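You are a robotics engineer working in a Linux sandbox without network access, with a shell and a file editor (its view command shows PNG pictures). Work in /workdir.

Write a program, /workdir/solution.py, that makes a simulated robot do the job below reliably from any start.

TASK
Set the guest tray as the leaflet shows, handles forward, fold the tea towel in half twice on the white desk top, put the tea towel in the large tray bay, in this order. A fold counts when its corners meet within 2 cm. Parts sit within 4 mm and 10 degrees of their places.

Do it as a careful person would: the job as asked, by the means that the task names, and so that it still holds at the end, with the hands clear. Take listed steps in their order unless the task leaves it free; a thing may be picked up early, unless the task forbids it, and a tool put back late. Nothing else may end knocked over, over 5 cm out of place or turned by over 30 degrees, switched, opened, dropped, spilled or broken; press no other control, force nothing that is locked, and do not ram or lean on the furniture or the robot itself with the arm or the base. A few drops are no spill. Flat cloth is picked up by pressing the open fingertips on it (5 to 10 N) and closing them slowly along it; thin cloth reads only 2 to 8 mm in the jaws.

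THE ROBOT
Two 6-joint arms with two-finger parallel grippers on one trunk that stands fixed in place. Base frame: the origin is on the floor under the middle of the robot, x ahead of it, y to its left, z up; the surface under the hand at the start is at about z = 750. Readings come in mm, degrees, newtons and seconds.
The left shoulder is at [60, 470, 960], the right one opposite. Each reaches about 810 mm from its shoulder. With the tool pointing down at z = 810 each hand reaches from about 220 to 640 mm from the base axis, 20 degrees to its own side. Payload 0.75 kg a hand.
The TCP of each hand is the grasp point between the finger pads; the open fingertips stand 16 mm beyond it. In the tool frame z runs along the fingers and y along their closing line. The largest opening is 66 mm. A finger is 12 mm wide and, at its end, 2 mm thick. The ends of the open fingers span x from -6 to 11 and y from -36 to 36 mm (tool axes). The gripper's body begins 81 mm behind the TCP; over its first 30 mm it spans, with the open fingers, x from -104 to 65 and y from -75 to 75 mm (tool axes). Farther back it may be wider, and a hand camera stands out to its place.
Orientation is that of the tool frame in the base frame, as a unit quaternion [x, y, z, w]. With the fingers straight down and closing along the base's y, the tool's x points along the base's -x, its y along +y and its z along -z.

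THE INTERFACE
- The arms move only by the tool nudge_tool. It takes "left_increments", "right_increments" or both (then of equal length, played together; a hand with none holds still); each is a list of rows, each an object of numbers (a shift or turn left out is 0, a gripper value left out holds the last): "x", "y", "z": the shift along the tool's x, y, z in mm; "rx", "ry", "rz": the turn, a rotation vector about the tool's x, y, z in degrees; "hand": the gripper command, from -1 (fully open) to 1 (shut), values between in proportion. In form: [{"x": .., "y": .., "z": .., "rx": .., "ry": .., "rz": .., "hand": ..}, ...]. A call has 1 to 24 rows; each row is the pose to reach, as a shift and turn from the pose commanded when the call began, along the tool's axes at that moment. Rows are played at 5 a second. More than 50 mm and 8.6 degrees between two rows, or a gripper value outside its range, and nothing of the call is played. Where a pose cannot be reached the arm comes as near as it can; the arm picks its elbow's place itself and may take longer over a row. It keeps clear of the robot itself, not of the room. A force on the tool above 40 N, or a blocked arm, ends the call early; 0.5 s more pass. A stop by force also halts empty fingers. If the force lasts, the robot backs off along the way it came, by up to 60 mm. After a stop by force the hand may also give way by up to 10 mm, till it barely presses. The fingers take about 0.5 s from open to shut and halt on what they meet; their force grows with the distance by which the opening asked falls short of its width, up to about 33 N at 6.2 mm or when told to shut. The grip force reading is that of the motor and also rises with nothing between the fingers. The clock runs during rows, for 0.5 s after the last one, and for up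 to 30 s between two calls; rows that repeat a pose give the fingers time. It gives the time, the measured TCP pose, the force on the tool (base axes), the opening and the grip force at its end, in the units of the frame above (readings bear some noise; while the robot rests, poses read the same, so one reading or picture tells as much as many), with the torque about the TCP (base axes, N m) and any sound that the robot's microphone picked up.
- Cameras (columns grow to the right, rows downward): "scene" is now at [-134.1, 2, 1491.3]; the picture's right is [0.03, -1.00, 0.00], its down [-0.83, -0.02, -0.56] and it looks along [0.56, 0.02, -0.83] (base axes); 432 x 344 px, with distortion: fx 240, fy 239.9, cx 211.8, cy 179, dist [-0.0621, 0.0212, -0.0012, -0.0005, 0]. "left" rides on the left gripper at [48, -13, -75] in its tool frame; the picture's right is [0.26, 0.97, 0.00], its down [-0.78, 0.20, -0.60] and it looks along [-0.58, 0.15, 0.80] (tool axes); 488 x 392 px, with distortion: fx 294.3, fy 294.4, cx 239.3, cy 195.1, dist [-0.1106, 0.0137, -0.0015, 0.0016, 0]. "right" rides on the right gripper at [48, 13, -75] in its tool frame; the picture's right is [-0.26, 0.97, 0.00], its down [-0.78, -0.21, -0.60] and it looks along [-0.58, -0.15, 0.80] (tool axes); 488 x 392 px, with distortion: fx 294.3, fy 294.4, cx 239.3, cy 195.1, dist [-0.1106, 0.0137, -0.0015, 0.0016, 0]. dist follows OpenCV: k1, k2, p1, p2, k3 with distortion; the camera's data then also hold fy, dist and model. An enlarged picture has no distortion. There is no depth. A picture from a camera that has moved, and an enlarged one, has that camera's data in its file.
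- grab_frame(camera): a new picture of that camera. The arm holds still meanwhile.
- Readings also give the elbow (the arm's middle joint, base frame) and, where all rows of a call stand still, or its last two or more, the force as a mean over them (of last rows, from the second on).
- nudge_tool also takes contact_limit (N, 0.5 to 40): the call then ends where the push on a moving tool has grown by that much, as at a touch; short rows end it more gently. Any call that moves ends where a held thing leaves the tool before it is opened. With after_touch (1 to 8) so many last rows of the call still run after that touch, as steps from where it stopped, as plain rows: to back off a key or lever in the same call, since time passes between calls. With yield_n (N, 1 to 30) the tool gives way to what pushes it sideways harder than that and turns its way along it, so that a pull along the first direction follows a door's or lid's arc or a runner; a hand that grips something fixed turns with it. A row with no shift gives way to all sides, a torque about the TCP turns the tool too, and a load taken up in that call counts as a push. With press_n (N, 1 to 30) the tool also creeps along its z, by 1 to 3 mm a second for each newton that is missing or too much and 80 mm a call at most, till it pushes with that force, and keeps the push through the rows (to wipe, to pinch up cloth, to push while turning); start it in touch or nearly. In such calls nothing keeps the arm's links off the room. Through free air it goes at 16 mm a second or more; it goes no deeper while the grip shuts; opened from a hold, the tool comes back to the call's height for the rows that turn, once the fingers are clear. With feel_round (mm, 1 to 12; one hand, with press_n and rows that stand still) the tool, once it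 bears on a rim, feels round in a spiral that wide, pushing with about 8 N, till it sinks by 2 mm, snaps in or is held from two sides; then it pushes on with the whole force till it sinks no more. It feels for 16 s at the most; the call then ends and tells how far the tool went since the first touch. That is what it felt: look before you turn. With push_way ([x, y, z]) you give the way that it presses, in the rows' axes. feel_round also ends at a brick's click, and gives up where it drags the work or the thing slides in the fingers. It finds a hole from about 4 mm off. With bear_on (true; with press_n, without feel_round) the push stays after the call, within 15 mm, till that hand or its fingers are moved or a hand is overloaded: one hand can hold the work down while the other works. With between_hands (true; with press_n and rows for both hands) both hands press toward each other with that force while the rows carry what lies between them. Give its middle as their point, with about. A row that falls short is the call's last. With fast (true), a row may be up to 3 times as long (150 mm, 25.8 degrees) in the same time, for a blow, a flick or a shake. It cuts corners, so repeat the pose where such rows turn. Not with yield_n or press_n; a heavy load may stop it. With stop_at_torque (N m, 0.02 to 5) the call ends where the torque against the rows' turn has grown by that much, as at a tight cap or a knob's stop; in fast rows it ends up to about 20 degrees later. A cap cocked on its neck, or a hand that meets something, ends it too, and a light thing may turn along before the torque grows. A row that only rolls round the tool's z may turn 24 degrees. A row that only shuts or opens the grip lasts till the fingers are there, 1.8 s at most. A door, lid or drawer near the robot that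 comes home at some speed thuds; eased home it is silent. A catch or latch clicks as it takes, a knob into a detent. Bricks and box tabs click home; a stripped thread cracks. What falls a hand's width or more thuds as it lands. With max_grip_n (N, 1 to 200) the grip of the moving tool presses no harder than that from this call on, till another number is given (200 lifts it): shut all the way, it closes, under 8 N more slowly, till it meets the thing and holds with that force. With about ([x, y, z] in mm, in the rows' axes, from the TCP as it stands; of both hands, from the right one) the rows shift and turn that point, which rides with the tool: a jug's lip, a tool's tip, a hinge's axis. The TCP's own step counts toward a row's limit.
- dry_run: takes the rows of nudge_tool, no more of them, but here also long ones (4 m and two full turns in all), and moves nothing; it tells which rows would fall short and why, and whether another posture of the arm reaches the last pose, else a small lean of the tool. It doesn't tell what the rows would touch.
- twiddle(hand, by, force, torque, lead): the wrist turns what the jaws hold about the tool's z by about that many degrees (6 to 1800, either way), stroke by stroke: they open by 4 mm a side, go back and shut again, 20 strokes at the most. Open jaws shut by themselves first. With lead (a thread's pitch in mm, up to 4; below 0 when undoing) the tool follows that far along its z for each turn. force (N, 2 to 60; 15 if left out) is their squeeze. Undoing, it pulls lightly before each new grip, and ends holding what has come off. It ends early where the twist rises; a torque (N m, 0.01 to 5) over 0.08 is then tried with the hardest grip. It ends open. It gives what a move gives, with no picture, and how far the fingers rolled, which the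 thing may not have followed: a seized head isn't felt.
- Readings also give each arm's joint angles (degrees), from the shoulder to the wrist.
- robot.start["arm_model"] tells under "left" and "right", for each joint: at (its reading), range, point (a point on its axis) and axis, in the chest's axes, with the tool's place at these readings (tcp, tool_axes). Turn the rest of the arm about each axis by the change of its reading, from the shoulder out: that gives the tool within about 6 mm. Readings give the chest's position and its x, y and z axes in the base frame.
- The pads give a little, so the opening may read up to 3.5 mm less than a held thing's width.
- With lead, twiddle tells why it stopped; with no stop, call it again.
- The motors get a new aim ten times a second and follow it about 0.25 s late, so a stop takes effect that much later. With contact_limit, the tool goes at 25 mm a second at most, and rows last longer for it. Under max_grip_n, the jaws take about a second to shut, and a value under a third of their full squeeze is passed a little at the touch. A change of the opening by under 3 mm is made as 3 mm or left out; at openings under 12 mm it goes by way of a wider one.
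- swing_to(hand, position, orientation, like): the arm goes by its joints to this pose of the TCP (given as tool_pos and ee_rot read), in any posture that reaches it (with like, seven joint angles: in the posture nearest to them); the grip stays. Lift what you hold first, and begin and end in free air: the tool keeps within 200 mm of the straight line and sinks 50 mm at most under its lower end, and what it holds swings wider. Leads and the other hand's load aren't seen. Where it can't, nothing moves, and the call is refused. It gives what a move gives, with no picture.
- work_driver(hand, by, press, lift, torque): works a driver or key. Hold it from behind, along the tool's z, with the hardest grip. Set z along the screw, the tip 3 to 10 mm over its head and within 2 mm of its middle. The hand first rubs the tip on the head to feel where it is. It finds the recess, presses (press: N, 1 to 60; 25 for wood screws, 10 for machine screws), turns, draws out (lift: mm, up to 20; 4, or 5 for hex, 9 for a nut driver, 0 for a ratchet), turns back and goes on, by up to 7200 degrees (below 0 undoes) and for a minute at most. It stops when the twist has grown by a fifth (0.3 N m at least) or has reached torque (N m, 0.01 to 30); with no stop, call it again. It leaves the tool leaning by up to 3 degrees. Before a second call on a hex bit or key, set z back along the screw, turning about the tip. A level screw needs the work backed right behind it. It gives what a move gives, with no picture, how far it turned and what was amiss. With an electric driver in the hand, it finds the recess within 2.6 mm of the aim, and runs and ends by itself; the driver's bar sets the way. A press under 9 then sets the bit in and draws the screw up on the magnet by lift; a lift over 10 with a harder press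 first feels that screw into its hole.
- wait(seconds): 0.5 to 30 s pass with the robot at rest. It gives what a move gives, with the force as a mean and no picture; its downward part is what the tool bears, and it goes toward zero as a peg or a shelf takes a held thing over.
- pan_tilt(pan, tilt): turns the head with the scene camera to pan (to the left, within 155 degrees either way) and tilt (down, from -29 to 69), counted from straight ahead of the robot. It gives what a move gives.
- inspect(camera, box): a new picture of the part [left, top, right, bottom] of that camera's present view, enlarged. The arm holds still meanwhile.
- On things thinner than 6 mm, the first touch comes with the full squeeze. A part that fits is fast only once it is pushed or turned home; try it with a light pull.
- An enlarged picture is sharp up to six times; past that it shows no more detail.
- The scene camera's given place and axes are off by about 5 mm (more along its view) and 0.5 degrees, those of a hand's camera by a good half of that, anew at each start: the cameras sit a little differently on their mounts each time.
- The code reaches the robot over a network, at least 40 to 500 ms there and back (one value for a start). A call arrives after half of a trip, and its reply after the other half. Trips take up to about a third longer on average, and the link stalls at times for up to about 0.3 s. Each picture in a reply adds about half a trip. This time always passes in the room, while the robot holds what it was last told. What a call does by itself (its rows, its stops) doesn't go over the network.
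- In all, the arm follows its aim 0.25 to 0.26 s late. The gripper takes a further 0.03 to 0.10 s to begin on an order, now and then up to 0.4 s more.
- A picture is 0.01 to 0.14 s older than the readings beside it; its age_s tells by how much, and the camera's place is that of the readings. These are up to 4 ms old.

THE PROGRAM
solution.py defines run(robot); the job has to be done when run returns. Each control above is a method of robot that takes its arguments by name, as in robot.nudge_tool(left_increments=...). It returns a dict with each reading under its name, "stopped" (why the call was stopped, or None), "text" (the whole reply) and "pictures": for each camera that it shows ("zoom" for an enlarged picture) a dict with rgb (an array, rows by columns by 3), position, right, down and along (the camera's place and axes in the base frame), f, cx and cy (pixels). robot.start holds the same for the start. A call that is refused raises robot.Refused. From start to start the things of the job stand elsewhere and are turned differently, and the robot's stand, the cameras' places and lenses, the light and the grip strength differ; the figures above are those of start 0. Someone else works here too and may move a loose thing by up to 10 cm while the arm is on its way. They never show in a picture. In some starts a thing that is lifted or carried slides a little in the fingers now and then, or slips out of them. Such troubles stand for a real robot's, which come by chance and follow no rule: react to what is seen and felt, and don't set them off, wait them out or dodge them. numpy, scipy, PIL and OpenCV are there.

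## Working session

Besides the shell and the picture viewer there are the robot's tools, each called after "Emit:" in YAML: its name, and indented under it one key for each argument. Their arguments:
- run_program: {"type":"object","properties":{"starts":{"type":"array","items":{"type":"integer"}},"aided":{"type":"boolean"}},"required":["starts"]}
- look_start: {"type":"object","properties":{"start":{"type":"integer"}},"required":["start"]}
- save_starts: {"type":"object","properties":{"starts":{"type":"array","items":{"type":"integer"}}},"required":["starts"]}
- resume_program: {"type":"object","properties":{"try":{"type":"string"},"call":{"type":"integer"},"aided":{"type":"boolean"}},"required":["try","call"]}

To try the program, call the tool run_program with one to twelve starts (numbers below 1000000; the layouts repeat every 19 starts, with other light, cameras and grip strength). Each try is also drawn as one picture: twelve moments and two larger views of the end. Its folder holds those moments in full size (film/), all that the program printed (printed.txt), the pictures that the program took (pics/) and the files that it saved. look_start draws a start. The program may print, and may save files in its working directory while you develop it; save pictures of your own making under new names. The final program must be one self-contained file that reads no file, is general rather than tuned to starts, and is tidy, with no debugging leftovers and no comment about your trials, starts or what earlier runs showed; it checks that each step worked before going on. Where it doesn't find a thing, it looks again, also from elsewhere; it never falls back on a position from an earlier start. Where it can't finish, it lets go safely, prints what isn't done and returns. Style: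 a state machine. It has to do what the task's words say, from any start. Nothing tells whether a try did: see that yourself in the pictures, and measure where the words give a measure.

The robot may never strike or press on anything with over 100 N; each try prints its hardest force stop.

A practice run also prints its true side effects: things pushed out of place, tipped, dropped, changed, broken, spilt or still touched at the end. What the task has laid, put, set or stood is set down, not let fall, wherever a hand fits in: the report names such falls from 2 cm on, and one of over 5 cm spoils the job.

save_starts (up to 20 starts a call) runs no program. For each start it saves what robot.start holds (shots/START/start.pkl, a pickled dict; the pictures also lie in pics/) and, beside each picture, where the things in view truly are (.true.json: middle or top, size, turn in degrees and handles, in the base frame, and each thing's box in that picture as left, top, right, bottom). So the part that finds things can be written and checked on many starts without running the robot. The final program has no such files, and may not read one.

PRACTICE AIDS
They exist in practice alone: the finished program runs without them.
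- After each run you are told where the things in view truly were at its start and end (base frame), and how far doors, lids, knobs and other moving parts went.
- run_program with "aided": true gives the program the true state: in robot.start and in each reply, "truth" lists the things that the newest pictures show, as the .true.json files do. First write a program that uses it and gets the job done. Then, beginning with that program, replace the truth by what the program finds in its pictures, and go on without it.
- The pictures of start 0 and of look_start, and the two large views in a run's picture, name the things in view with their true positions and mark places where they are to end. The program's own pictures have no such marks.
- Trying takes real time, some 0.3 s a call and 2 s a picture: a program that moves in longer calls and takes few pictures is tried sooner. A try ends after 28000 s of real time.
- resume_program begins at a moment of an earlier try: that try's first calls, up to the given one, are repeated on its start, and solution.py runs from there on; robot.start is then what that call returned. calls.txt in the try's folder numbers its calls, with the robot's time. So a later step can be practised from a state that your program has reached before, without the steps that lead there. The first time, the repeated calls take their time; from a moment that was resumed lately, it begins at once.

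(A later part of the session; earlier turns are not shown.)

```bash
cd /workdir && sed -n 1400,1862p solution.py
```

```text
# The second fold.
END_PINCH = (64, 44, -3)  # in from the open side, opening, outer finger in from the end
TWO_PLIES = (2.65, 5.2)  # what the jaws read on a double edge
END_LIFT, END_BULGE = 262, 21  # the end is raised so high, and brought down in a bow so deep
END_OVERSHOOT, END_HEIGHT = 18, 13  # where it is let go
TOP_BODY = patch((55, 175), (-125, -12))  # the part of the top ply that is watched
TOP_AIM = (6, -5)  # where its corner belongs, from the corner below
CREASE_TO_END = 188
CUFF_FIT = .82  # stripes at the end that match worse than this are turned under
CUFF_LANES = ((100, -25), (50, 10), (90, 0))  # strokes that open a cuff: in from the open side, and bearing

# The way to the tray.
BAY_PINCH, BAY_LIFT = 53, 105


class ClothHand:
    """The moves of a hand that works cloth with its fingertips."""

    def __init__(self, cell, arm):
        self.cell, self.arm = cell, arm

    def tips(self):
        return apply(self.arm.tool(), TIPS)

    def yaw(self):
        return bearing(self.arm.tool()[:3, 1]) - 90

    def reach(self, point, yaw, toward=None, tilt=np.zeros(3)):
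        """Pose with the fingertips on a point, leaning toward a bearing no more than the arm and the wall need."""
        toward = bearing(point - SHOULDER[self.arm.side]) if toward is None else toward
        upright = turn(np.cross(tilt, UP)) @ tool_pose(point, yaw, 0)[:3, :3]
        front = max(self.cell.wall() - 14, point[0] + 22)
        for lean in sorted(range(-20, 60), key=abs):
            rotation = turn(-lean * heading(toward + 90)) @ upright
            tool = raised(pose(point - rotation @ TIPS, rotation), 4.6 * abs(rotation[2, 0]) + abs(rotation[2, 1]))
            q = self.arm.solve(tool)
            clear = apply(tool, NARROW_GRIPPER)[:, 0].max() < front
            if q is not None and q[2] > 34 and self.arm.margin(tool) > 0 and clear:
                return tool
        raise Trouble("a place on the towel is out of reach")

    def flat_reach(self, point, yaw):
        """Like `reach`, with both fingertips at one height."""
        facing_out = abs(wrap(yaw - bearing(point - SHOULDER[self.arm.side]))) < 90
        return self.reach(point, yaw, yaw if facing_out else yaw + 180)

    def push_way(self):
        """The way to press, in the tool's axes, so that the soft arm bears straight down."""
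        arm = self.arm
        slopes = np.array([apply(arm.tool(arm.q + .1 * step), TIPS) - self.tips() for step in np.eye(6)])
        give = slopes.T @ (np.array([.15, .15, .125, .5, .5, .5]) * slopes[:, 2])
        return (-unit(give) @ arm.tool()[:3, :3]).tolist()

    def press(self, tool, opening, force):
        """Come down on the cloth with open fingers."""
        arm = self.arm
        self.cell.travel(arm, raised(tool, 35))
        arm.jaws(opening, opening, max_grip_n=200)
        arm.line(raised(tool, 8))
        arm.line(raised(tool, 1.5), 6)
        arm.settle(apply(tool, TIPS) + 1.5 * UP, TIPS, 1.5, 1)
        arm.jaws(*[opening] * 8, press_n=force, push_way=self.push_way())

    def pinch(self, point, height, yaw, opening, drift=0.0):
        self.press(self.flat_reach(point * LEVEL + (DESK + height) * UP, yaw), opening, PINCH_FORCE)
        try:
            self.gather(drift)
        except Slip:
            self.gather(drift)
        self.check_hold()

    def gather(self, drift):
        """Close the fingers slowly along the cloth; with a drift of a half, one of them stays where it is."""
        openings = np.linspace(self.arm.opening, 0, round(self.arm.opening / 4) + 1)
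        self.arm.jaws(*openings, 0, 0, drift=drift, press_n=PINCH_FORCE, push_way=self.push_way())

    def check_hold(self):
        if self.arm.opening < .6:
            raise Trouble("the fingers hold no cloth")

    def lead(self, tools, speed=14.0, **options):
        """Lead the fingertips on a smooth path through these poses."""
        tools = [self.arm.tool()] + tools
        first = tools[0][:3, :3]
        knots = np.array([np.r_[apply(tool, TIPS), turn_vector(tool[:3, :3] @ first.T)] for tool in tools])
        marks = np.r_[0, np.cumsum(np.linalg.norm(np.diff(knots, axis=0), axis=1) + .01)]
        path = PchipInterpolator(marks / marks[-1], knots)

        def tool_at(t):
            rotation = turn(path(t)[3:]) @ first
            return pose(path(t)[:3] - rotation @ TIPS, rotation)

        self.arm.follow(tool_at, speed, **options)

    def carry(self, tools, speed=14.0):
        self.lead(tools, speed)
        self.check_hold()

    def lift(self, height):
        tool = raised(self.arm.tool(), height)
        self.lead([tool if self.arm.ease(tool) > 8 else self.reach(self.tips() + height * UP, self.yaw())], 10)

    def release(self):
        self.arm.jaws(16, 32, 32)
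        self.lift(35)

    def arc(self, start, start_yaw, end, end_yaw, way, arc):
        """Poses that take a pinched edge over a crease that lies across `way`; the second is the peak."""
        radius, peak_in, height, slack = arc
        crease = end * LEVEL + DESK * UP - radius * way
        back = (start - crease) @ way
        aside, turning = (start - crease) * LEVEL - back * way, wrap(start_yaw - end_yaw)
        stations = (((back + peak_in) / 2, .57 * height + 4, .75), (peak_in, height + 6, .5),
                    (.574 * (radius + slack), .819 * (radius + slack) + 4, .28),
                    (.883 * (radius + slack), .47 * (radius + slack) + 4, .1), (radius, end[2] - DESK, 0))
        return [self.reach(crease + out * way + up * UP + share * aside, end_yaw + share * turning)
                for out, up, share in stations]

    def sweep(self, point, way, opening, lean, back, ahead, height):
        """Slip the hindmost fingertip under a cuff that lies toward `back` of a point, and turn it over."""
        yaw = bearing(way) - 90

        def station(out, up):
            tool = self.reach(point * LEVEL + (out + opening / 2) * way + (DESK + up) * UP, yaw, tilt=lean * way)
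            tip = apply(tool, [(x, -np.sign(tool[:3, 1] @ way) * opening / 2, 16) for x in (-1.8, 7.5)])
            return pose((point + out * way - tip.mean(0)) * LEVEL + (DESK + up - tip[:, 2].min()) * UP) @ tool

        if self.tips()[2] > DESK + 100:
            self.cell.travel(self.arm, station(-back, height + 35))
        self.arm.jaws(*np.linspace(self.arm.opening, opening, 4)[1:], opening)
        self.lead([station(-back, height + 22), station(-back, height + 2)], 7)
        self.lead([station(-back / 2, height), station(0, height + 1), station(ahead / 2, height + 8),
                   station(ahead + 5, height + 16), station(ahead + 10, height + 45)], 6)


class Towel:
    """Folds the towel with the left hand: lengthwise by its middle and its two flaps, then across."""

    def __init__(self, cell):
        self.cell, self.hand = cell, ClothHand(cell, cell.arms["left"])
        self.outline = self.shape = self.flat = None

    def look(self, box=TOWEL_BOX):
        return Sight(self.cell.zoom(box))

    def survey(self):
        """See how the towel lies, with both arms out of the way; None once it has reached the tray."""
        self.cell.make_way()
        self.outline = self.look(box_corners((200, -200), (790, 650), DESK + 10)).outline()
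        if self.outline[:, 1].mean() < self.cell.tray()[1, 3] + TRAY_HALF[1]:
            return None
        self.shape = Shape(self.look(box_corners(self.outline.min(0) - 30, self.outline.max(0) + 30, DESK + 10)))
        if self.shape.measures(TOWEL_LENGTH, TOWEL_WIDTH, 22):
            self.flat = self.shape
        return self.shape

    def lies_in_bay(self):
        """Whether all of the towel shows within the large bay."""
        return (abs(apply(inverse(self.cell.tray()), self.outline)[:, :2] + [RINGS_TO_BAY - 10, 0]) < [108, 145]).all()

    def wanted_shift(self):
        """How far the flat towel should be drawn forward and to the left, to lie clear of the robot and the tray."""
        tray_side = self.cell.tray()[1, 3] + TRAY_HALF[1]
        ahead = max(278 - self.shape.point(self.shape.length - TOWEL_LENGTH + 4, 0)[0], 0)
        return np.array([ahead, np.clip(tray_side + 30 - self.outline[:, 1].min(), 0, .6 * ahead), 0])

    def slide(self):
        """Draw the flat towel forward by its far end, under the open fingertips."""
        hand, shape, shift = self.hand, self.shape, self.wanted_shift()
        start = shape.point(shape.length - 35, shape.width / 2 - .5 * wrap(bearing(shift) - shape.bearing))
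        hand.press(hand.flat_reach(start - 2 * UP, shape.bearing), 66, 3)
        hand.lead([hand.flat_reach(hand.tips() + shift, shape.bearing)], 6, press_n=3, push_way=hand.push_way())
        hand.lift(35)

    def carry_middle(self, attempt):
        """Carry the middle of the right edge onto the left edge; the two ends trail as flaps."""
        hand, shape = self.hand, self.shape
        middle = shape.length / 2 + MIDDLE_SHIFT
        left_edge = np.vstack([patch((-12, 200), (-70, 12), 5), patch((200, 300), (-30, 12), 5)])
        pattern = shape.sight.pattern(shape.frame, left_edge)
        hand.pinch(shape.point(middle, shape.right_edge(middle) - 8), 1, shape.bearing, 24 + 4 * attempt)
        start, yaw, frame = hand.tips(), hand.yaw(), shape.frame
        aim = np.array(MIDDLE_AIM) + (apply(inverse(frame), start)[0], 0, 0)
        for stations in (slice(2), slice(2, None)):
            frame, fit = self.look().match(pattern, frame)
            if fit < .65 and hand.tips()[2] < DESK + 20:
                raise Trouble("the towel is not where it was")
            arc = hand.arc(start, yaw, apply(frame, aim), bearing(frame[:3, 0]), frame[:3, 1], MIDDLE_ARC)
            hand.carry(arc[stations])
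        hand.release()

    def lay_flap(self, way, attempt):
        """Lay the corner of the near (-1) or far (1) flap on the corner below it."""
        hand, shape, opening = self.hand, self.shape, 25 + way + 2 * attempt
        corner, inward = shape.flap(way)
        view = hand.flat_reach(corner + 10 * heading(inward) - 22 * heading(inward - 90), inward - 90)
        self.cell.travel(hand.arm, raised(view, 55))
        hand.arm.jaws(40, 40)
        seen, halving, fit = Sight(self.cell.photo(hand.arm)).corner(corner, inward, 12)
        if fit > .7:
            corner, inward = seen, halving
        hand.pinch(corner + (opening / 2 - 2) * heading(inward), 1, inward - 90, opening)
        end = apply(shape.frame, np.array(FLAP_AIMS[way]) + (shape.length * (way > 0), 0, 0))
        stations = hand.arc(hand.tips(), inward - 90, end, shape.bearing - 42 * way, shape.left, FLAP_ARCS[way])
        hand.carry(stations[:2])
        hand.carry(stations[2:])
        if way > 0:
            outward = heading(hand.yaw() + 90)
            hand.sweep(hand.tips() + 14 * outward, outward, 32, 0, 30, 10, BRUSH_HEIGHT)
        else:
            hand.release()

    def fold_across(self, attempt):
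        """Lay the near end of the strip on its far end, and lay it again while the picture shows it off."""
        hand, shape = self.hand, self.shape
        across, opening, inset = END_PINCH
        opening, yaw = opening + (0, -2, 4, 8)[attempt], shape.bearing - 90
        near, far = shape.near_end(across), self.flat.length + 3
        pattern = shape.sight.pattern(shape.frame, patch((far - 70, far + 16), (-170, 16), 5))
        hand.pinch(shape.point(near + inset + opening / 2, across), 3, yaw, opening)
        start = hand.tips() * LEVEL + DESK * UP
        if hand.arm.opening > TWO_PLIES[0]:
            hand.carry([hand.reach(start + 10 * shape.along + 80 * UP, yaw)], 10)
        if not TWO_PLIES[0] < hand.arm.opening < TWO_PLIES[1]:
            hand.lead([hand.reach(start - .15 * (hand.tips()[2] - DESK) * shape.along + 8 * UP, yaw)], 8)
            raise Trouble("the fingers did not get both plies")
        taken, aside = near + inset + opening, 0
        lift = []
        for again in range(3):
            hand.carry(lift + [hand.reach(start + 25 * shape.along + (END_LIFT - taken) * UP, yaw)], 10)
            corner = self.look().match(pattern, shape.frame, (-150, 30), 32, 10)[0] @ pose((far, 0, 0))
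            end, along = apply(corner, (END_OVERSHOOT - taken, aside - across, END_HEIGHT)), corner[:3, 0]
            rise, bow = hand.tips() - end + 27 * UP, END_BULGE * (.75 * along + .66 * UP)
            descent = [hand.reach(end + share * rise + np.sin(np.pi * share ** .8) * bow, bearing(along) - 90)
                       for share in (.7, .45, .2, 0)]
            hand.carry(descent, 10)
            ahead, left, _ = self.top_miss(corner)
            if again == 2 or abs(ahead) < 10 and abs(left) < 8:
                break
            taken, aside, lift = taken + .8 * ahead, aside - .8 * left, descent[2::-1]
        hand.sweep(hand.tips(), along, 66, 8, 33, 40, 9)

    def top_miss(self, corner):
        """How far the top ply's corner lies from where it should: roughly by the crease, finely by the stripes."""
        sight, flat, goal = self.look(), self.flat, corner @ pose((*TOP_AIM, 10), turn([0, 180, 0]))
        rough = np.clip(2 * (sight.near_edge(corner) + CREASE_TO_END), -16, 40)
        seen, fit = sight.match(flat.sight.pattern(flat.frame, TOP_BODY), goal, (-rough - 24, -rough + 24), 24, 8)
        return (seen - goal)[:3, 3] @ corner[:3, :3] * (fit > .7)

    def has_cuff(self):
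        """Whether some of the packet's far end fails to show the ply that should lie on top."""
        shape, flat = self.shape, self.flat
        frame = raised(shape.frame, 10) @ pose((shape.length - 10, 0, 0), turn([0, 180, 0]))
        frame, _ = shape.sight.match(flat.sight.pattern(flat.frame, TOP_BODY), frame, (-24, 24), 16, 6)
        ends = (flat.sight.pattern(flat.frame, patch((6, 56), lane, 3)) for lane in ((-66, -6), (-130, -75)))
        return min(shape.sight.match(end, frame, (-8, 8), 8, 4)[1] for end in ends) < CUFF_FIT

    def open_cuff(self, attempt):
        shape, (across, slant) = self.shape, CUFF_LANES[attempt]
        way = heading(max(shape.bearing + slant, -28))
        self.hand.sweep(shape.point(shape.length - 50, across), way, 0, 20, 45, 45, 9)

    def pat_corners(self):
        """Press the four stacked corners lightly down."""
        hand, shape = self.hand, self.shape
        hand.press(hand.flat_reach(shape.point(shape.length - 14, 14) + 2 * UP, shape.bearing - 45), 22, 3)
        hand.lift(35)

    def move_to_bay(self, attempt):
        """Lead the packet by its crease over the tray's rim, and lay it in the large bay."""
        hand, shape, tray = self.hand, self.shape, self.cell.tray()
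        across, opening, way = shape.width / 2, min(BAY_PINCH + 4 * attempt, 66), -tray[:3, 1]
        yaw, last = shape.bearing - 90, bearing(tray[:3, 0])
        hand.pinch(shape.point(shape.near_end(across) + opening / 2 - 5, across), 7, yaw, opening, .46)
        start = hand.tips()
        rim, end = apply(tray, [(-RINGS_TO_BAY - 15, 190, 0), (-RINGS_TO_BAY, -66, 0)])

        def station(point, height, share):
            return hand.reach(point * LEVEL + (DESK + height) * UP, yaw + share * (last - yaw))

        hand.carry([station(start, BAY_LIFT / 2, 0), station(start + 10 * way, BAY_LIFT, .05)], 8)
        hand.carry([station(rim + .6 * (start - rim) * [0, 1, 0], BAY_LIFT, .6), station(rim, BAY_LIFT, 1)], 8)
        hand.carry([station(end - 58 * way, BAY_LIFT, 1)], 8)
        hand.carry([station(end - 26 * way, .55 * BAY_LIFT, 1), station(end, 16, 1)], 8)
        self.cell.touch_tray(1)
        hand.arm.jaws(10, 20, 20)
        hand.arm.line(hand.arm.tool() @ pose((0, 0, -45)), 8)


# --------------------------------------------------------- the state machine

MOST_TROUBLES, MOST_ATTEMPTS = 10, 4
HEAD_VIEWS = ((-14, 52), (14, 52), (0, 60), (0, 46))
TASKS = ("setting the tray", "folding the towel", "putting the towel in the large bay")


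class Job:
    """Each state does one step, and names the state that comes next."""

    def __init__(self, robot):
        self.cell = Cell(robot)
        self.world, self.parts, self.towel = self.cell.world, Parts(self.cell), Towel(self.cell)
        self.mishaps = (Trouble, robot.Refused, ValueError)
        self.troubles, self.attempts, self.checkpoint = 0, {}, self.survey
        self.done = dict.fromkeys(TASKS, False)

    def attempt(self, step):
        """How often a step has been tried before; it is given up after a few."""
        self.attempts[step] = self.attempts.get(step, -1) + 1
        if self.attempts[step] >= MOST_ATTEMPTS:
            raise GiveUp(f"{step} did not work")
        return self.attempts[step]

    def survey(self):
        cell = self.cell
        cell.make_way()
        cell.find_rings()
        cell.find_leaflet()
        cell.find_things(self.world.holders + self.world.cups)
        for arm in cell.arms.values():
            cell.make_way(arm)
            cell.calibrate(arm)
        return self.check_tray

    def look_elsewhere(self):
        attempt = self.attempt("looking from elsewhere")
        if self.checkpoint == self.check_tray:
            self.cell.search_by_hand()
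        if self.checkpoint != self.check_tray or not all(thing.found for thing in self.world.things):
            self.cell.turn_head(*HEAD_VIEWS[attempt])
        return self.checkpoint

    def check_tray(self):
        parts, holders = self.parts, self.world.holders
        self.checkpoint = self.check_tray
        self.cell.check_things()
        for thing in holders + self.world.cups:
            if not thing.found:
                raise Lost(f"the {thing} is not to be seen")
        self.done[TASKS[0]] = parts.all_set()
        if self.done[TASKS[0]]:
            return self.check_towel
        if any(map(self.world.lies, holders + self.world.cups)):
            return self.stand_up
        return self.set_cup if all(map(parts.is_set, holders)) else self.set_holder

    def stand_up(self):
        fallen = next(filter(self.world.lies, self.world.holders + self.world.cups))
        self.parts.hop(fallen, self.parts.free_spot(fallen))
        return self.check_tray

    def set_holder(self):
        parts = self.parts
        for holder in self.world.holders:
            if not parts.is_set(holder):
                cup = self.world.cup_in(holder)
                parts.hop(cup or holder, parts.free_spot(cup) if cup else parts.place_in_ring(holder))
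                return self.set_holder
        return self.check_tray

    def set_cup(self):
        parts, world = self.parts, self.world
        placed = [world.cup_in(holder) for holder in world.holders]
        if all(placed) or not all(map(parts.is_set, world.holders)):
            return self.check_tray
        seat = world.foot(world.holders[placed.index(None)]) * LEVEL + (TRAY_FLOOR + CUP_SEAT) * UP
        free = [cup for cup in world.cups if cup not in placed]
        parts.hop(min(free, key=lambda cup: np.linalg.norm(world.foot(cup) - seat)), pose(seat))
        return self.set_cup

    def check_towel(self):
        towel, self.checkpoint = self.towel, self.check_towel
        shape = towel.survey()
        if shape is None:
            return self.check_all
        if towel.flat is None:
            raise Lost("the towel is not to be seen lying open")
        self.done[TASKS[1]] = shape.length < TOWEL_LENGTH / 2 + 50 and shape.width < TOWEL_WIDTH / 2 + 50
        if self.done[TASKS[1]]:
            if self.attempts.get("opening the cuff", -1) + 1 < len(CUFF_LANES) and towel.has_cuff():
                return self.open_cuff
            return self.move_to_bay if "patting" in self.attempts else self.pat_corners
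        if shape is towel.flat:
            too_near = towel.wanted_shift()[0] > 16 and "sliding" not in self.attempts
            return self.slide_towel if too_near else self.carry_middle
        if shape.length > TOWEL_LENGTH - 50 and shape.width < TOWEL_WIDTH - 50:
            return self.lay_near_flap if shape.flap(-1) else self.lay_far_flap if shape.flap(1) else self.fold_across
        raise GiveUp("the towel is crumpled")

    def slide_towel(self):
        self.attempt("sliding")
        self.towel.slide()
        return self.check_towel

    def carry_middle(self):
        self.towel.carry_middle(self.attempt("carrying the towel's middle over"))
        return self.check_towel

    def lay_far_flap(self):
        self.towel.lay_flap(1, self.attempt("laying the far corner"))
        return self.check_towel

    def lay_near_flap(self):
        self.towel.lay_flap(-1, self.attempt("laying the near corner"))
        return self.check_towel

    def fold_across(self):
        self.towel.fold_across(self.attempt("the second fold"))
        return self.check_towel

    def open_cuff(self):
        self.towel.open_cuff(self.attempt("opening the cuff"))
        return self.check_towel

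    def pat_corners(self):
        self.attempt("patting")
        self.towel.pat_corners()
        return self.check_towel

    def move_to_bay(self):
        self.cell.touch_tray(4)
        self.cell.check_things()
        self.towel.move_to_bay(self.attempt("moving the towel to the tray"))
        return self.check_towel

    def check_all(self):
        self.cell.check_things()
        self.done[TASKS[0]], self.done[TASKS[2]] = self.parts.all_set(), self.towel.lies_in_bay()
        return None

    def let_go(self):
        """Put down whatever a hand holds, and lift both hands clear."""
        with suppress(*self.mishaps):
            self.parts.put_aside()
        for arm in self.cell.arms.values():
            with suppress(*self.mishaps):
                if arm.opening < 64:
                    arm.jaws(*[32 if arm.opening < 12 else 66] * 3)
                if arm.tool()[2, 3] < DESK + 110:
                    arm.line(arm.within_reach(raised(arm.tool(), 45)), 12)

    def recover(self, trouble):
        self.troubles += 1
        self.let_go()
        self.cell.touch_tray(3)
        if self.troubles >= MOST_TROUBLES or isinstance(trouble, GiveUp):
            return None
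        return self.look_elsewhere if isinstance(trouble, Lost) else self.checkpoint

    def run(self):
        state = self.survey
        while state:
            try:
                state = state()
            except self.mishaps as trouble:
                print(f"{state.__name__}: {trouble}")
                state = self.recover(trouble)
        left = [task for task in TASKS if not self.done[task]]
        print("Not done: " + ", ".join(left) if left else "All done.")


def run(robot):
    Job(robot).run()
```

```bash
cd /workdir && cp solution.py final_v1.py && awk 'length>120' solution.py | wc -l && grep -n -i -E "truth|open\(|pickle|debug|trial|start [0-9]" solution.py
```

```text
0
```

Emit:
run_program:
  starts: [1007,1008,1009,1010,1011,1012,1013,1014,1015,1016,1017,1018]

```text
start 1007: the program ran to its end; ended at 1033 s after 462 calls; force stops 0; side effects: none; picture: runs/048_start1007/film.png
truly, at the start (base frame, mm): guest tray middle [401.0, 32.0, 760.0], turned -90.0 degrees; red cup holder middle [458.0, -195.0, 776.0], turned 180.0 degrees; small white cup middle [353.0, -282.0, 786.0], turned -87.0 degrees; yellow cup holder middle [294.0, -195.0, 776.0], turned 180.0 degrees; small white cup middle [441.0, -297.0, 786.0], turned -117.0 degrees; green cup holder middle [547.0, -173.0, 776.0], turned 88.0 degrees; small white cup middle [395.0, -429.0, 780.0], turned -55.0 degrees; blue cup holder middle [376.0, -195.0, 776.0], turned 180.0 degrees; small white cup middle [555.0, -249.0, 786.0], turned -85.0 degrees; tea towel middle [478.0, 403.0, 751.0], its own corners [[233.0, 465.0, 752.0], [337.0, 190.0, 751.0], [725.0, 341.0, 754.0], [615.0, 617.0, 752.0]], 99% lying open; white desk top top [507.0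, 34.0, 750.0], turned -90.0 degrees; large tray bay top [346.0, 31.0, 755.0], turned -90.0 degrees; cup board middle [414.0, -250.0, 753.0], turned -90.0 degrees; tray leaflet middle [699.0, -60.0, 883.0], turned -90.0 degrees
truly, at the end (base frame, mm): guest tray middle [401.0, 32.0, 760.0], turned -90.0 degrees; red cup holder middle [504.0, 136.0, 775.0], turned -92.0 degrees; small white cup middle [517.0, -2.0, 789.0], turned 34.0 degrees; yellow cup holder middle [506.0, 67.0, 775.0], turned -91.0 degrees; small white cup middle [517.0, 67.0, 789.0], turned 114.0 degrees; green cup holder middle [506.0, -2.0, 775.0], turned -90.0 degrees; small white cup middle [516.0, -72.0, 789.0], turned -135.0 degrees; blue cup holder middle [506.0, -72.0, 775.0], turned -89.0 degrees; small white cup middle [515.0, 135.0, 789.0], turned -46.0 degrees; tea towel middle [349.0, 31.0, 760.0], its own corners [[271.0, 127.0, 765.0], [277.0, 130.0, 756.0], [276.0, 126.0, 757.0], [276.0, 126.0, 756.0]], 25% lying open; white desk top top [507.0, 34.0, 750.0], turned -90.0 degrees; large tray bay top [346.0, 31.0, 755.0], turned -90.0 degrees; cup board middle [414.0, -250.0, 753.0], turned -90.0 degrees
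set_cup: the path is beyond the reach of the right arm
All done.

start 1008: the program ran to its end; ended at 974 s after 435 calls; force stops 0; side effects: none; picture: runs/048_start1008/film.png
truly, at the start (base frame, mm): guest tray middle [415.0, 36.0, 760.0], turned -87.0 degrees; red cup holder middle [460.0, -414.0, 770.0], turned 89.0 degrees; small white cup middle [322.0, -282.0, 786.0], turned -82.0 degrees; yellow cup holder middle [599.0, -399.0, 770.0], turned -87.0 degrees; small white cup middle [362.0, -413.0, 780.0], turned -138.0 degrees; green cup holder middle [540.0, -195.0, 776.0], turned -180.0 degrees; small white cup middle [484.0, -293.0, 786.0], turned 28.0 degrees; blue cup holder middle [376.0, -195.0, 776.0], turned -180.0 degrees; small white cup middle [460.0, -173.0, 786.0], turned 16.0 degrees; tea towel middle [515.0, 358.0, 751.0], its own corners [[315.0, 513.0, 752.0], [301.0, 219.0, 751.0], [718.0, 202.0, 754.0], [727.0, 500.0, 752.0]], 99% lying open; white desk top top [507.0, 35.0, 750.0], turned -90.0 degrees; large tray bay top [361.0, 33.0, 755.0], turned -87.0 degrees; cup board middle [414.0, -250.0, 753.0], turned -90.0 degrees; tray leaflet middle [702.0, -59.0, 883.0], turned -88.0 degrees
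truly, at the end (base frame, mm): guest tray middle [415.0, 36.0, 760.0], turned -87.0 degrees; red cup holder middle [514.0, 144.0, 775.0], turned -85.0 degrees; small white cup middle [533.0, 8.0, 789.0], turned 18.0 degrees; yellow cup holder middle [518.0, 76.0, 775.0], turned -84.0 degrees; small white cup middle [537.0, -61.0, 789.0], turned 162.0 degrees; green cup holder middle [523.0, 8.0, 775.0], turned -87.0 degrees; small white cup middle [529.0, 78.0, 789.0], turned 16.0 degrees; blue cup holder middle [526.0, -61.0, 775.0], turned -86.0 degrees; small white cup middle [524.0, 145.0, 789.0], turned 10.0 degrees; tea towel middle [366.0, 31.0, 760.0], its own corners [[282.0, 121.0, 770.0], [291.0, 126.0, 756.0], [289.0, 122.0, 758.0], [288.0, 122.0, 756.0]], 26% lying open; white desk top top [507.0, 35.0, 750.0], turned -90.0 degrees; large tray bay top [361.0, 33.0, 755.0], turned -87.0 degrees; cup board middle [414.0, -250.0, 753.0], turned -90.0 degrees
set_holder: the right arm was stopped: stopped in row 15 (right hand): the held thing left the tool; the commanded pose is now the measured one
All done.

start 1009: the program ran to its end; ended at 801 s after 397 calls; force stops 0; side effects: none; picture: runs/048_start1009/film.png
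truly, at the start (base frame, mm): guest tray middle [408.0, 26.0, 760.0], turned -93.0 degrees; red cup holder middle [467.0, -189.0, 776.0], turned -179.0 degrees; small white cup middle [305.0, -298.0, 786.0], turned -89.0 degrees; yellow cup holder middle [303.0, -193.0, 776.0], turned -179.0 degrees; small white cup middle [296.0, -388.0, 780.0], turned -143.0 degrees; green cup holder middle [467.0, -397.0, 770.0], turned -1.0 degrees; small white cup middle [583.0, -402.0, 780.0], turned 150.0 degrees; blue cup holder middle [385.0, -191.0, 776.0], turned -179.0 degrees; small white cup middle [386.0, -290.0, 786.0], turned -3.0 degrees; tea towel middle [519.0, 411.0, 751.0], its own corners [[313.0, 558.0, 752.0], [311.0, 263.0, 751.0], [728.0, 264.0, 754.0], [725.0, 561.0, 752.0]], 99% lying open; white desk top top [507.0, 34.0, 750.0], turned -90.0 degrees; large tray bay top [353.0, 29.0, 755.0], turned -93.0 degrees; cup board middle [424.0, -245.0, 753.0], turned -89.0 degrees; tray leaflet middle [699.0, -60.0, 883.0], turned -90.0 degrees
truly, at the end (base frame, mm): guest tray middle [408.0, 26.0, 760.0], turned -93.0 degrees; red cup holder middle [519.0, 123.0, 775.0], turned -94.0 degrees; small white cup middle [524.0, 55.0, 789.0], turned -148.0 degrees; yellow cup holder middle [514.0, 55.0, 775.0], turned -93.0 degrees; small white cup middle [515.0, -84.0, 789.0], turned 117.0 degrees; green cup holder middle [510.0, -15.0, 775.0], turned -92.0 degrees; small white cup middle [521.0, -15.0, 789.0], turned 151.0 degrees; blue cup holder middle [505.0, -84.0, 775.0], turned -93.0 degrees; small white cup middle [529.0, 123.0, 789.0], turned -92.0 degrees; tea towel middle [351.0, 25.0, 760.0], its own corners [[274.0, 124.0, 771.0], [284.0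, 126.0, 756.0], [286.0, 123.0, 758.0], [286.0, 123.0, 756.0]], 26% lying open; white desk top top [507.0, 34.0, 750.0], turned -90.0 degrees; large tray bay top [353.0, 29.0, 755.0], turned -93.0 degrees; cup board middle [424.0, -245.0, 753.0], turned -89.0 degrees
All done.

start 1010: the program ran to its end; ended at 845 s after 394 calls; force stops 0; side effects: none; picture: runs/048_start1010/film.png
truly, at the start (base frame, mm): guest tray middle [401.0, 16.0, 760.0], turned -89.0 degrees; red cup holder middle [472.0, -419.0, 770.0], turned -106.0 degrees; small white cup middle [294.0, -300.0, 786.0], turned -90.0 degrees; yellow cup holder middle [294.0, -195.0, 776.0], turned 180.0 degrees; small white cup middle [460.0, -302.0, 786.0], turned -69.0 degrees; green cup holder middle [478.0, -196.0, 776.0], turned 119.0 degrees; small white cup middle [674.0, -350.0, 780.0], turned 1.0 degrees; blue cup holder middle [376.0, -195.0, 776.0], turned 180.0 degrees; small white cup middle [540.0, -300.0, 786.0], turned -90.0 degrees; tea towel middle [502.0, 405.0, 751.0], its own corners [[327.0, 587.0, 752.0], [270.0, 297.0, 751.0], [680.0, 222.0, 754.0], [732.0, 515.0, 752.0]], 99% lying open; white desk top top [507.0, 34.0, 750.0], turned -90.0 degrees; large tray bay top [346.0, 15.0, 755.0], turned -89.0 degrees; cup board middle [414.0, -250.0, 753.0], turned -90.0 degrees; tray leaflet middle [704.0, -37.0, 883.0], turned -88.0 degrees
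truly, at the end (base frame, mm): guest tray middle [401.0, 16.0, 760.0], turned -89.0 degrees; red cup holder middle [503.0, 121.0, 775.0], turned -90.0 degrees; small white cup middle [516.0, -16.0, 789.0], turned 180.0 degrees; yellow cup holder middle [505.0, 53.0, 775.0], turned -89.0 degrees; small white cup middle [516.0, 53.0, 789.0], turned -112.0 degrees; green cup holder middle [506.0, -15.0, 775.0], turned -92.0 degrees; small white cup middle [518.0, -86.0, 789.0], turned 41.0 degrees; blue cup holder middle [507.0, -86.0, 775.0], turned -89.0 degrees; small white cup middle [514.0, 122.0, 789.0], turned -23.0 degrees; tea towel middle [349.0, 18.0, 760.0], its own corners [[269.0, 107.0, 766.0], [278.0, 105.0, 760.0], [274.0, 115.0, 757.0], [272.0, 114.0, 756.0]], 25% lying open; white desk top top [507.0, 34.0, 750.0], turned -90.0 degrees; large tray bay top [346.0, 15.0, 755.0], turned -89.0 degrees; cup board middle [414.0, -250.0, 753.0], turned -90.0 degrees
All done.

start 1011: the program ran to its end; ended at 888 s after 419 calls; force stops 0; side effects: none; picture: runs/048_start1011/film.png
truly, at the start (base frame, mm): guest tray middle [408.0, 18.0, 760.0], turned -93.0 degrees; red cup holder middle [521.0, -428.0, 770.0], turned -84.0 degrees; small white cup middle [294.0, -300.0, 786.0], turned -90.0 degrees; yellow cup holder middle [350.0, -421.0, 770.0], turned 107.0 degrees; small white cup middle [386.0, -288.0, 786.0], turned -80.0 degrees; green cup holder middle [540.0, -195.0, 776.0], turned -180.0 degrees; small white cup middle [696.0, -331.0, 780.0], turned -74.0 degrees; blue cup holder middle [376.0, -195.0, 776.0], turned -180.0 degrees; small white cup middle [485.0, -294.0, 786.0], turned -11.0 degrees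; tea towel middle [503.0, 400.0, 751.0], its own corners [[328.0, 583.0, 752.0], [271.0, 293.0, 751.0], [681.0, 217.0, 754.0], [733.0, 509.0, 752.0]], 99% lying open; white desk top top [507.0, 35.0, 750.0], turned -90.0 degrees; large tray bay top [354.0, 21.0, 755.0], turned -93.0 degrees; cup board middle [414.0, -250.0, 753.0], turned -90.0 degrees; tray leaflet middle [703.0, -58.0, 883.0], turned -89.0 degrees
truly, at the end (base frame, mm): guest tray middle [408.0, 18.0, 760.0], turned -93.0 degrees; red cup holder middle [519.0, 115.0, 775.0], turned -94.0 degrees; small white cup middle [518.0, -91.0, 789.0], turned 32.0 degrees; yellow cup holder middle [514.0, 47.0, 775.0], turned -94.0 degrees; small white cup middle [526.0, 46.0, 789.0], turned -160.0 degrees; green cup holder middle [510.0, -23.0, 775.0], turned -93.0 degrees; small white cup middle [521.0, -24.0, 789.0], turned -84.0 degrees; blue cup holder middle [507.0, -91.0, 775.0], turned -93.0 degrees; small white cup middle [532.0, 115.0, 789.0], turned 61.0 degrees; tea towel middle [354.0, 23.0, 761.0], its own corners [[275.0, 108.0, 765.0], [290.0, 117.0, 759.0], [289.0, 127.0, 757.0], [291.0, 127.0, 756.0]], 24% lying open; white desk top top [507.0, 35.0, 750.0], turned -90.0 degrees; large tray bay top [354.0, 21.0, 755.0], turned -93.0 degrees; cup board middle [414.0, -250.0, 753.0], turned -90.0 degrees
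set_cup: the white cup is not where it was
All done.

start 1012: the program ran to its end; ended at 1005 s after 429 calls; force stops 0; side effects: none; picture: runs/048_start1012/film.png
truly, at the start (base frame, mm): guest tray middle [409.0, 30.0, 760.0], turned -94.0 degrees; red cup holder middle [458.0, -195.0, 776.0], turned 180.0 degrees; small white cup middle [396.0, -416.0, 780.0], turned 88.0 degrees; yellow cup holder middle [294.0, -195.0, 776.0], turned 180.0 degrees; small white cup middle [377.0, -239.0, 786.0], turned -73.0 degrees; green cup holder middle [540.0, -195.0, 776.0], turned 180.0 degrees; small white cup middle [539.0, -286.0, 786.0], turned -11.0 degrees; blue cup holder middle [487.0, -430.0, 770.0], turned -19.0 degrees; small white cup middle [675.0, -388.0, 780.0], turned 112.0 degrees; tea towel middle [488.0, 351.0, 751.0], its own corners [[265.0, 469.0, 752.0], [300.0, 178.0, 756.0], [714.0, 232.0, 754.0], [672.0, 526.0, 752.0]], 99% lying open; white desk top top [507.0, 34.0, 750.0], turned -90.0 degrees; large tray bay top [355.0, 34.0, 755.0], turned -94.0 degrees; cup board middle [414.0, -250.0, 753.0], turned -90.0 degrees; tray leaflet middle [699.0, -60.0, 883.0], turned -90.0 degrees
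truly, at the end (base frame, mm): guest tray middle [416.0, 35.0, 760.0], turned -97.0 degrees; red cup holder middle [532.0, 126.0, 775.0], turned -97.0 degrees; small white cup middle [517.0, -80.0, 789.0], turned -115.0 degrees; yellow cup holder middle [524.0, 57.0, 775.0], turned -97.0 degrees; small white cup middle [542.0, 124.0, 789.0], turned 62.0 degrees; green cup holder middle [515.0, -12.0, 775.0], turned -96.0 degrees; small white cup middle [535.0, 56.0, 789.0], turned 6.0 degrees; blue cup holder middle [507.0, -80.0, 775.0], turned -96.0 degrees; small white cup middle [526.0, -13.0, 789.0], turned 141.0 degrees; tea towel middle [363.0, 42.0, 760.0], its own corners [[299.0, 145.0, 770.0], [306.0, 146.0, 758.0], [301.0, 146.0, 757.0], [302.0, 145.0, 756.0]], 25% lying open; white desk top top [507.0, 34.0, 750.0], turned -90.0 degrees; large tray bay top [362.0, 42.0, 755.0], turned -97.0 degrees; cup board middle [414.0, -250.0, 753.0], turned -90.0 degrees
All done.

start 1013: the program ran to its end; ended at 890 s after 375 calls; force stops 0; side effects: none; picture: runs/048_start1013/film.png
truly, at the start (base frame, mm): guest tray middle [364.0, -30.0, 760.0], turned -90.0 degrees; red cup holder middle [281.0, -451.0, 770.0], turned 72.0 degrees; small white cup middle [244.0, -350.0, 786.0], turned -90.0 degrees; yellow cup holder middle [244.0, -245.0, 776.0], turned -180.0 degrees; small white cup middle [384.0, -339.0, 786.0], turned 169.0 degrees; green cup holder middle [439.0, -239.0, 776.0], turned 55.0 degrees; small white cup middle [450.0, -468.0, 780.0], turned 2.0 degrees; blue cup holder middle [326.0, -245.0, 776.0], turned -180.0 degrees; small white cup middle [666.0, -360.0, 780.0], turned -66.0 degrees;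 tea towel middle [487.0, 371.0, 751.0], its own corners [[303.0, 545.0, 752.0], [260.0, 253.0, 751.0], [673.0, 196.0, 754.0], [712.0, 491.0, 752.0]], 99% lying open; white desk top top [457.0, -16.0, 750.0], turned -90.0 degrees; large tray bay top [310.0, -30.0, 755.0], turned -90.0 degrees; cup board middle [364.0, -300.0, 753.0], turned -90.0 degrees; tray leaflet middle [648.0, -92.0, 883.0], turned -88.0 degrees
truly, at the end (base frame, mm): guest tray middle [364.0, -30.0, 760.0], turned -90.0 degrees; red cup holder middle [469.0, 74.0, 775.0], turned -91.0 degrees; small white cup middle [479.0, -65.0, 789.0], turned 160.0 degrees; yellow cup holder middle [468.0, 6.0, 775.0], turned -91.0 degrees; small white cup middle [480.0, 73.0, 789.0], turned -80.0 degrees; green cup holder middle [469.0, -65.0, 775.0], turned -90.0 degrees; small white cup middle [479.0, -133.0, 789.0], turned -57.0 degrees; blue cup holder middle [469.0, -133.0, 775.0], turned -90.0 degrees; small white cup middle [479.0, 6.0, 789.0], turned -45.0 degrees; tea towel middle [308.0, -29.0, 760.0], its own corners [[230.0, 67.0, 767.0], [238.0, 66.0, 758.0], [239.0, 67.0, 760.0], [235.0, 67.0, 756.0]], 25% lying open; white desk top top [457.0, -16.0, 750.0], turned -90.0 degrees; large tray bay top [310.0, -30.0, 755.0], turned -90.0 degrees; cup board middle [364.0, -300.0, 753.0], turned -90.0 degrees
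All done.

start 1014: the program ran to its end; ended at 1055 s after 447 calls; force stops 0; side effects: none; picture: runs/048_start1014/film.png
truly, at the start (base frame, mm): guest tray middle [400.0, 49.0, 760.0], turned -93.0 degrees; red cup holder middle [450.0, -175.0, 776.0], turned 179.0 degrees; small white cup middle [455.0, -429.0, 780.0], turned 83.0 degrees; yellow cup holder middle [287.0, -172.0, 776.0], turned 179.0 degrees; small white cup middle [458.0, -267.0, 786.0], turned -6.0 degrees; green cup holder middle [643.0, -411.0, 770.0], turned 89.0 degrees; small white cup middle [542.0, -251.0, 786.0], turned 152.0 degrees; blue cup holder middle [365.0, -169.0, 776.0], turned 9.0 degrees; small white cup middle [546.0, -170.0, 786.0], turned -87.0 degrees; tea towel middle [496.0, 405.0, 751.0], its own corners [[340.0, 605.0, 752.0], [253.0, 323.0, 751.0], [653.0, 204.0, 754.0], [735.0, 490.0, 752.0]], 99% lying open; white desk top top [507.0, 34.0, 750.0], turned -90.0 degrees; large tray bay top [346.0, 52.0, 755.0], turned -93.0 degrees; cup board middle [405.0, -229.0, 753.0], turned -91.0 degrees
truly, at the end (base frame, mm): guest tray middle [400.0, 49.0, 760.0], turned -93.0 degrees; red cup holder middle [509.0, 148.0, 775.0], turned -95.0 degrees; small white cup middle [509.0, -59.0, 789.0], turned 35.0 degrees; yellow cup holder middle [506.0, 77.0, 775.0], turned -93.0 degrees; small white cup middle [513.0, 9.0, 789.0], turned 93.0 degrees; green cup holder middle [503.0, 10.0, 775.0], turned -93.0 degrees; small white cup middle [517.0, 77.0, 789.0], turned 155.0 degrees; blue cup holder middle [499.0, -59.0, 775.0], turned -94.0 degrees; small white cup middle [520.0, 147.0, 789.0], turned -79.0 degrees; tea towel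 middle [344.0, 50.0, 760.0], its own corners [[271.0, 147.0, 770.0], [281.0, 150.0, 757.0], [274.0, 148.0, 758.0], [274.0, 150.0, 756.0]], 25% lying open; white desk top top [507.0, 34.0, 750.0], turned -90.0 degrees; large tray bay top [346.0, 52.0, 755.0], turned -93.0 degrees; cup board middle [405.0, -229.0, 753.0], turned -91.0 degrees
set_cup: the white cup is not where it was
All done.

start 1015: the program ran to its end; ended at 847 s after 394 calls; force stops 0; side effects: none; picture: runs/048_start1015/film.png
truly, at the start (base frame, mm): guest tray middle [368.0, -18.0, 760.0], turned -87.0 degrees; red cup holder middle [415.0, -346.0, 776.0], turned -95.0 degrees; small white cup middle [250.0, -481.0, 780.0], turned 68.0 degrees; yellow cup holder middle [244.0, -245.0, 776.0], turned 180.0 degrees; small white cup middle [326.0, -350.0, 786.0], turned -90.0 degrees; green cup holder middle [456.0, -252.0, 776.0], turned 19.0 degrees; small white cup middle [334.0, -480.0, 780.0], turned -171.0 degrees; blue cup holder middle [329.0, -236.0, 776.0], turned -94.0 degrees; small white cup middle [621.0, -379.0, 780.0], turned 63.0 degrees; tea towel middle [464.0, 397.0, 751.0], its own corners [[247.0, 527.0, 752.0], [268.0, 233.0, 751.0], [684.0, 267.0, 754.0], [657.0, 563.0, 752.0]], 99% lying open; white desk top top [457.0, -16.0, 750.0], turned -90.0 degrees; large tray bay top [314.0, -20.0, 755.0], turned -87.0 degrees; cup board middle [364.0, -300.0, 753.0], turned -90.0 degrees; tray leaflet middle [651.0, -101.0, 883.0], turned -90.0 degrees
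truly, at the end (base frame, mm): guest tray middle [368.0, -18.0, 760.0], turned -87.0 degrees; red cup holder middle [468.0, 90.0, 775.0], turned -86.0 degrees; small white cup middle [487.0, -115.0, 789.0], turned -12.0 degrees; yellow cup holder middle [471.0, 22.0, 775.0], turned -87.0 degrees; small white cup middle [479.0, 91.0, 789.0], turned 100.0 degrees; green cup holder middle [473.0, -47.0, 775.0], turned -87.0 degrees; small white cup middle [484.0, -47.0, 789.0], turned 10.0 degrees; blue cup holder middle [477.0, -116.0, 775.0], turned -87.0 degrees; small white cup middle [481.0, 23.0, 789.0], turned 52.0 degrees; tea towel middle [315.0, -22.0, 760.0], its own corners [[230.0, 69.0, 767.0], [241.0, 70.0, 759.0], [241.0, 72.0, 757.0], [238.0, 71.0, 756.0]], 25% lying open; white desk top top [457.0, -16.0, 750.0], turned -90.0 degrees; large tray bay top [314.0, -20.0, 755.0], turned -87.0 degrees; cup board middle [364.0, -300.0, 753.0], turned -90.0 degrees
All done.

start 1016: the program ran to its end; ended at 794 s after 389 calls; force stops 0; side effects: none; picture: runs/048_start1016/film.png
truly, at the start (base frame, mm): guest tray middle [370.0, -31.0, 760.0], turned -87.0 degrees; red cup holder middle [408.0, -245.0, 776.0], turned 180.0 degrees; small white cup middle [266.0, -355.0, 786.0], turned -90.0 degrees; yellow cup holder middle [244.0, -245.0, 776.0], turned 180.0 degrees; small white cup middle [468.0, -463.0, 780.0], turned 154.0 degrees; green cup holder middle [490.0, -245.0, 776.0], turned 180.0 degrees; small white cup middle [351.0, -343.0, 786.0], turned 120.0 degrees; blue cup holder middle [326.0, -245.0, 776.0], turned 180.0 degrees; small white cup middle [490.0, -350.0, 786.0], turned -90.0 degrees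; tea towel middle [444.0, 373.0, 751.0], its own corners [[221.0, 493.0, 752.0], [256.0, 200.0, 751.0], [670.0, 253.0, 754.0], [629.0, 548.0, 752.0]], 99% lying open; white desk top top [457.0, -16.0, 750.0], turned -90.0 degrees; large tray bay top [316.0, -33.0, 755.0], turned -87.0 degrees; cup board middle [364.0, -300.0, 753.0], turned -90.0 degrees; tray leaflet middle [659.0, -105.0, 883.0], turned -90.0 degrees
truly, at the end (base frame, mm): guest tray middle [370.0, -31.0, 760.0], turned -87.0 degrees; red cup holder middle [470.0, 79.0, 775.0], turned -90.0 degrees; small white cup middle [485.0, -60.0, 789.0], turned 173.0 degrees; yellow cup holder middle [474.0, 8.0, 775.0], turned -87.0 degrees; small white cup middle [488.0, -129.0, 789.0], turned -66.0 degrees; green cup holder middle [475.0, -61.0, 775.0], turned -87.0 degrees; small white cup middle [485.0, 9.0, 789.0], turned 34.0 degrees; blue cup holder middle [478.0, -130.0, 775.0], turned -87.0 degrees; small white cup middle [481.0, 79.0, 789.0], turned 10.0 degrees; tea towel middle [315.0, -32.0, 760.0], its own corners [[235.0, 60.0, 770.0], [243.0, 62.0, 756.0], [235.0, 58.0, 758.0], [237.0, 60.0, 756.0]], 25% lying open; white desk top top [457.0, -16.0, 750.0], turned -90.0 degrees; large tray bay top [316.0, -33.0, 755.0], turned -87.0 degrees; cup board middle [364.0, -300.0, 753.0], turned -90.0 degrees
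set_cup: the white cup is not where it was
All done.

start 1017: the program ran to its end; ended at 809 s after 390 calls; force stops 0; side effects: none; picture: runs/048_start1017/film.png
truly, at the start (base frame, mm): guest tray middle [395.0, 26.0, 760.0], turned -92.0 degrees; red cup holder middle [443.0, -190.0, 776.0], turned -178.0 degrees; small white cup middle [452.0, -410.0, 780.0], turned 20.0 degrees; yellow cup holder middle [280.0, -195.0, 776.0], turned -178.0 degrees; small white cup middle [318.0, -336.0, 786.0], turned -35.0 degrees; green cup holder middle [525.0, -188.0, 776.0], turned -178.0 degrees; small white cup middle [414.0, -286.0, 786.0], turned 117.0 degrees; blue cup holder middle [362.0, -193.0, 776.0], turned -178.0 degrees; small white cup middle [599.0, -389.0, 780.0], turned 2.0 degrees; tea towel middle [518.0, 359.0, 751.0], its own corners [[303.0, 492.0, 752.0], [320.0, 198.0, 751.0], [736.0, 225.0, 754.0], [714.0, 522.0, 752.0]], 99% lying open; white desk top top [507.0, 34.0, 750.0], turned -90.0 degrees; large tray bay top [341.0, 27.0, 755.0], turned -92.0 degrees; cup board middle [401.0, -246.0, 753.0], turned -88.0 degrees; tray leaflet middle [704.0, -74.0, 883.0], turned -89.0 degrees
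truly, at the end (base frame, mm): guest tray middle [395.0, 26.0, 760.0], turned -92.0 degrees; red cup holder middle [502.0, 127.0, 775.0], turned -92.0 degrees; small white cup middle [506.0, -81.0, 789.0], turned -64.0 degrees; yellow cup holder middle [501.0, 58.0, 775.0], turned -92.0 degrees; small white cup middle [512.0, 58.0, 789.0], turned -84.0 degrees; green cup holder middle [499.0, -11.0, 775.0], turned -91.0 degrees; small white cup middle [514.0, 127.0, 789.0], turned -92.0 degrees; blue cup holder middle [496.0, -81.0, 775.0], turned -90.0 degrees; small white cup middle [510.0, -11.0, 789.0], turned 22.0 degrees; tea towel middle [339.0, 26.0, 760.0], its own corners [[269.0, 126.0, 764.0], [276.0, 127.0, 756.0], [271.0, 126.0, 758.0], [269.0, 126.0, 756.0]], 25% lying open; white desk top top [507.0, 34.0, 750.0], turned -90.0 degrees; large tray bay top [341.0, 27.0, 755.0], turned -92.0 degrees; cup board middle [401.0, -246.0, 753.0], turned -88.0 degrees
All done.

start 1018: the program ran to its end; ended at 898 s after 429 calls; force stops 0; side effects: none; picture: runs/048_start1018/film.png
truly, at the start (base frame, mm): guest tray middle [399.0, 32.0, 760.0], turned -87.0 degrees; red cup holder middle [445.0, -179.0, 776.0], turned 179.0 degrees; small white cup middle [317.0, -272.0, 786.0], turned -57.0 degrees; yellow cup holder middle [281.0, -178.0, 776.0], turned 179.0 degrees; small white cup middle [348.0, -384.0, 780.0], turned 157.0 degrees; green cup holder middle [523.0, -247.0, 776.0], turned 7.0 degrees; small white cup middle [444.0, -284.0, 786.0], turned -91.0 degrees; blue cup holder middle [363.0, -179.0, 776.0], turned 179.0 degrees; small white cup middle [526.0, -342.0, 783.0], turned 169.0 degrees;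 tea towel middle [525.0, 413.0, 751.0], its own corners [[300.0, 528.0, 752.0], [340.0, 236.0, 751.0], [753.0, 298.0, 754.0], [707.0, 591.0, 752.0]], 99% lying open; white desk top top [507.0, 34.0, 750.0], turned -90.0 degrees; large tray bay top [345.0, 29.0, 755.0], turned -87.0 degrees; cup board middle [401.0, -234.0, 753.0], turned -91.0 degrees; tray leaflet middle [702.0, -35.0, 883.0], turned -88.0 degrees
truly, at the end (base frame, mm): guest tray middle [399.0, 32.0, 760.0], turned -87.0 degrees; red cup holder middle [500.0, 140.0, 775.0], turned -88.0 degrees; small white cup middle [514.0, 72.0, 789.0], turned 73.0 degrees; yellow cup holder middle [503.0, 71.0, 775.0], turned -87.0 degrees; small white cup middle [518.0, -66.0, 789.0], turned -51.0 degrees; green cup holder middle [504.0, 2.0, 775.0], turned -87.0 degrees; small white cup middle [511.0, 141.0, 789.0], turned -157.0 degrees; blue cup holder middle [508.0, -67.0, 775.0], turned -86.0 degrees; small white cup middle [516.0, 3.0, 789.0], turned -70.0 degrees; tea towel middle [348.0, 26.0, 760.0], its own corners [[265.0, 120.0, 767.0], [273.0, 120.0, 757.0], [274.0, 119.0, 760.0], [272.0, 119.0, 756.0]], 26% lying open; white desk top top [507.0, 34.0, 750.0], turned -90.0 degrees; large tray bay top [345.0, 29.0, 755.0], turned -87.0 degrees; cup board middle [401.0, -234.0, 753.0], turned -91.0 degrees
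All done.
```

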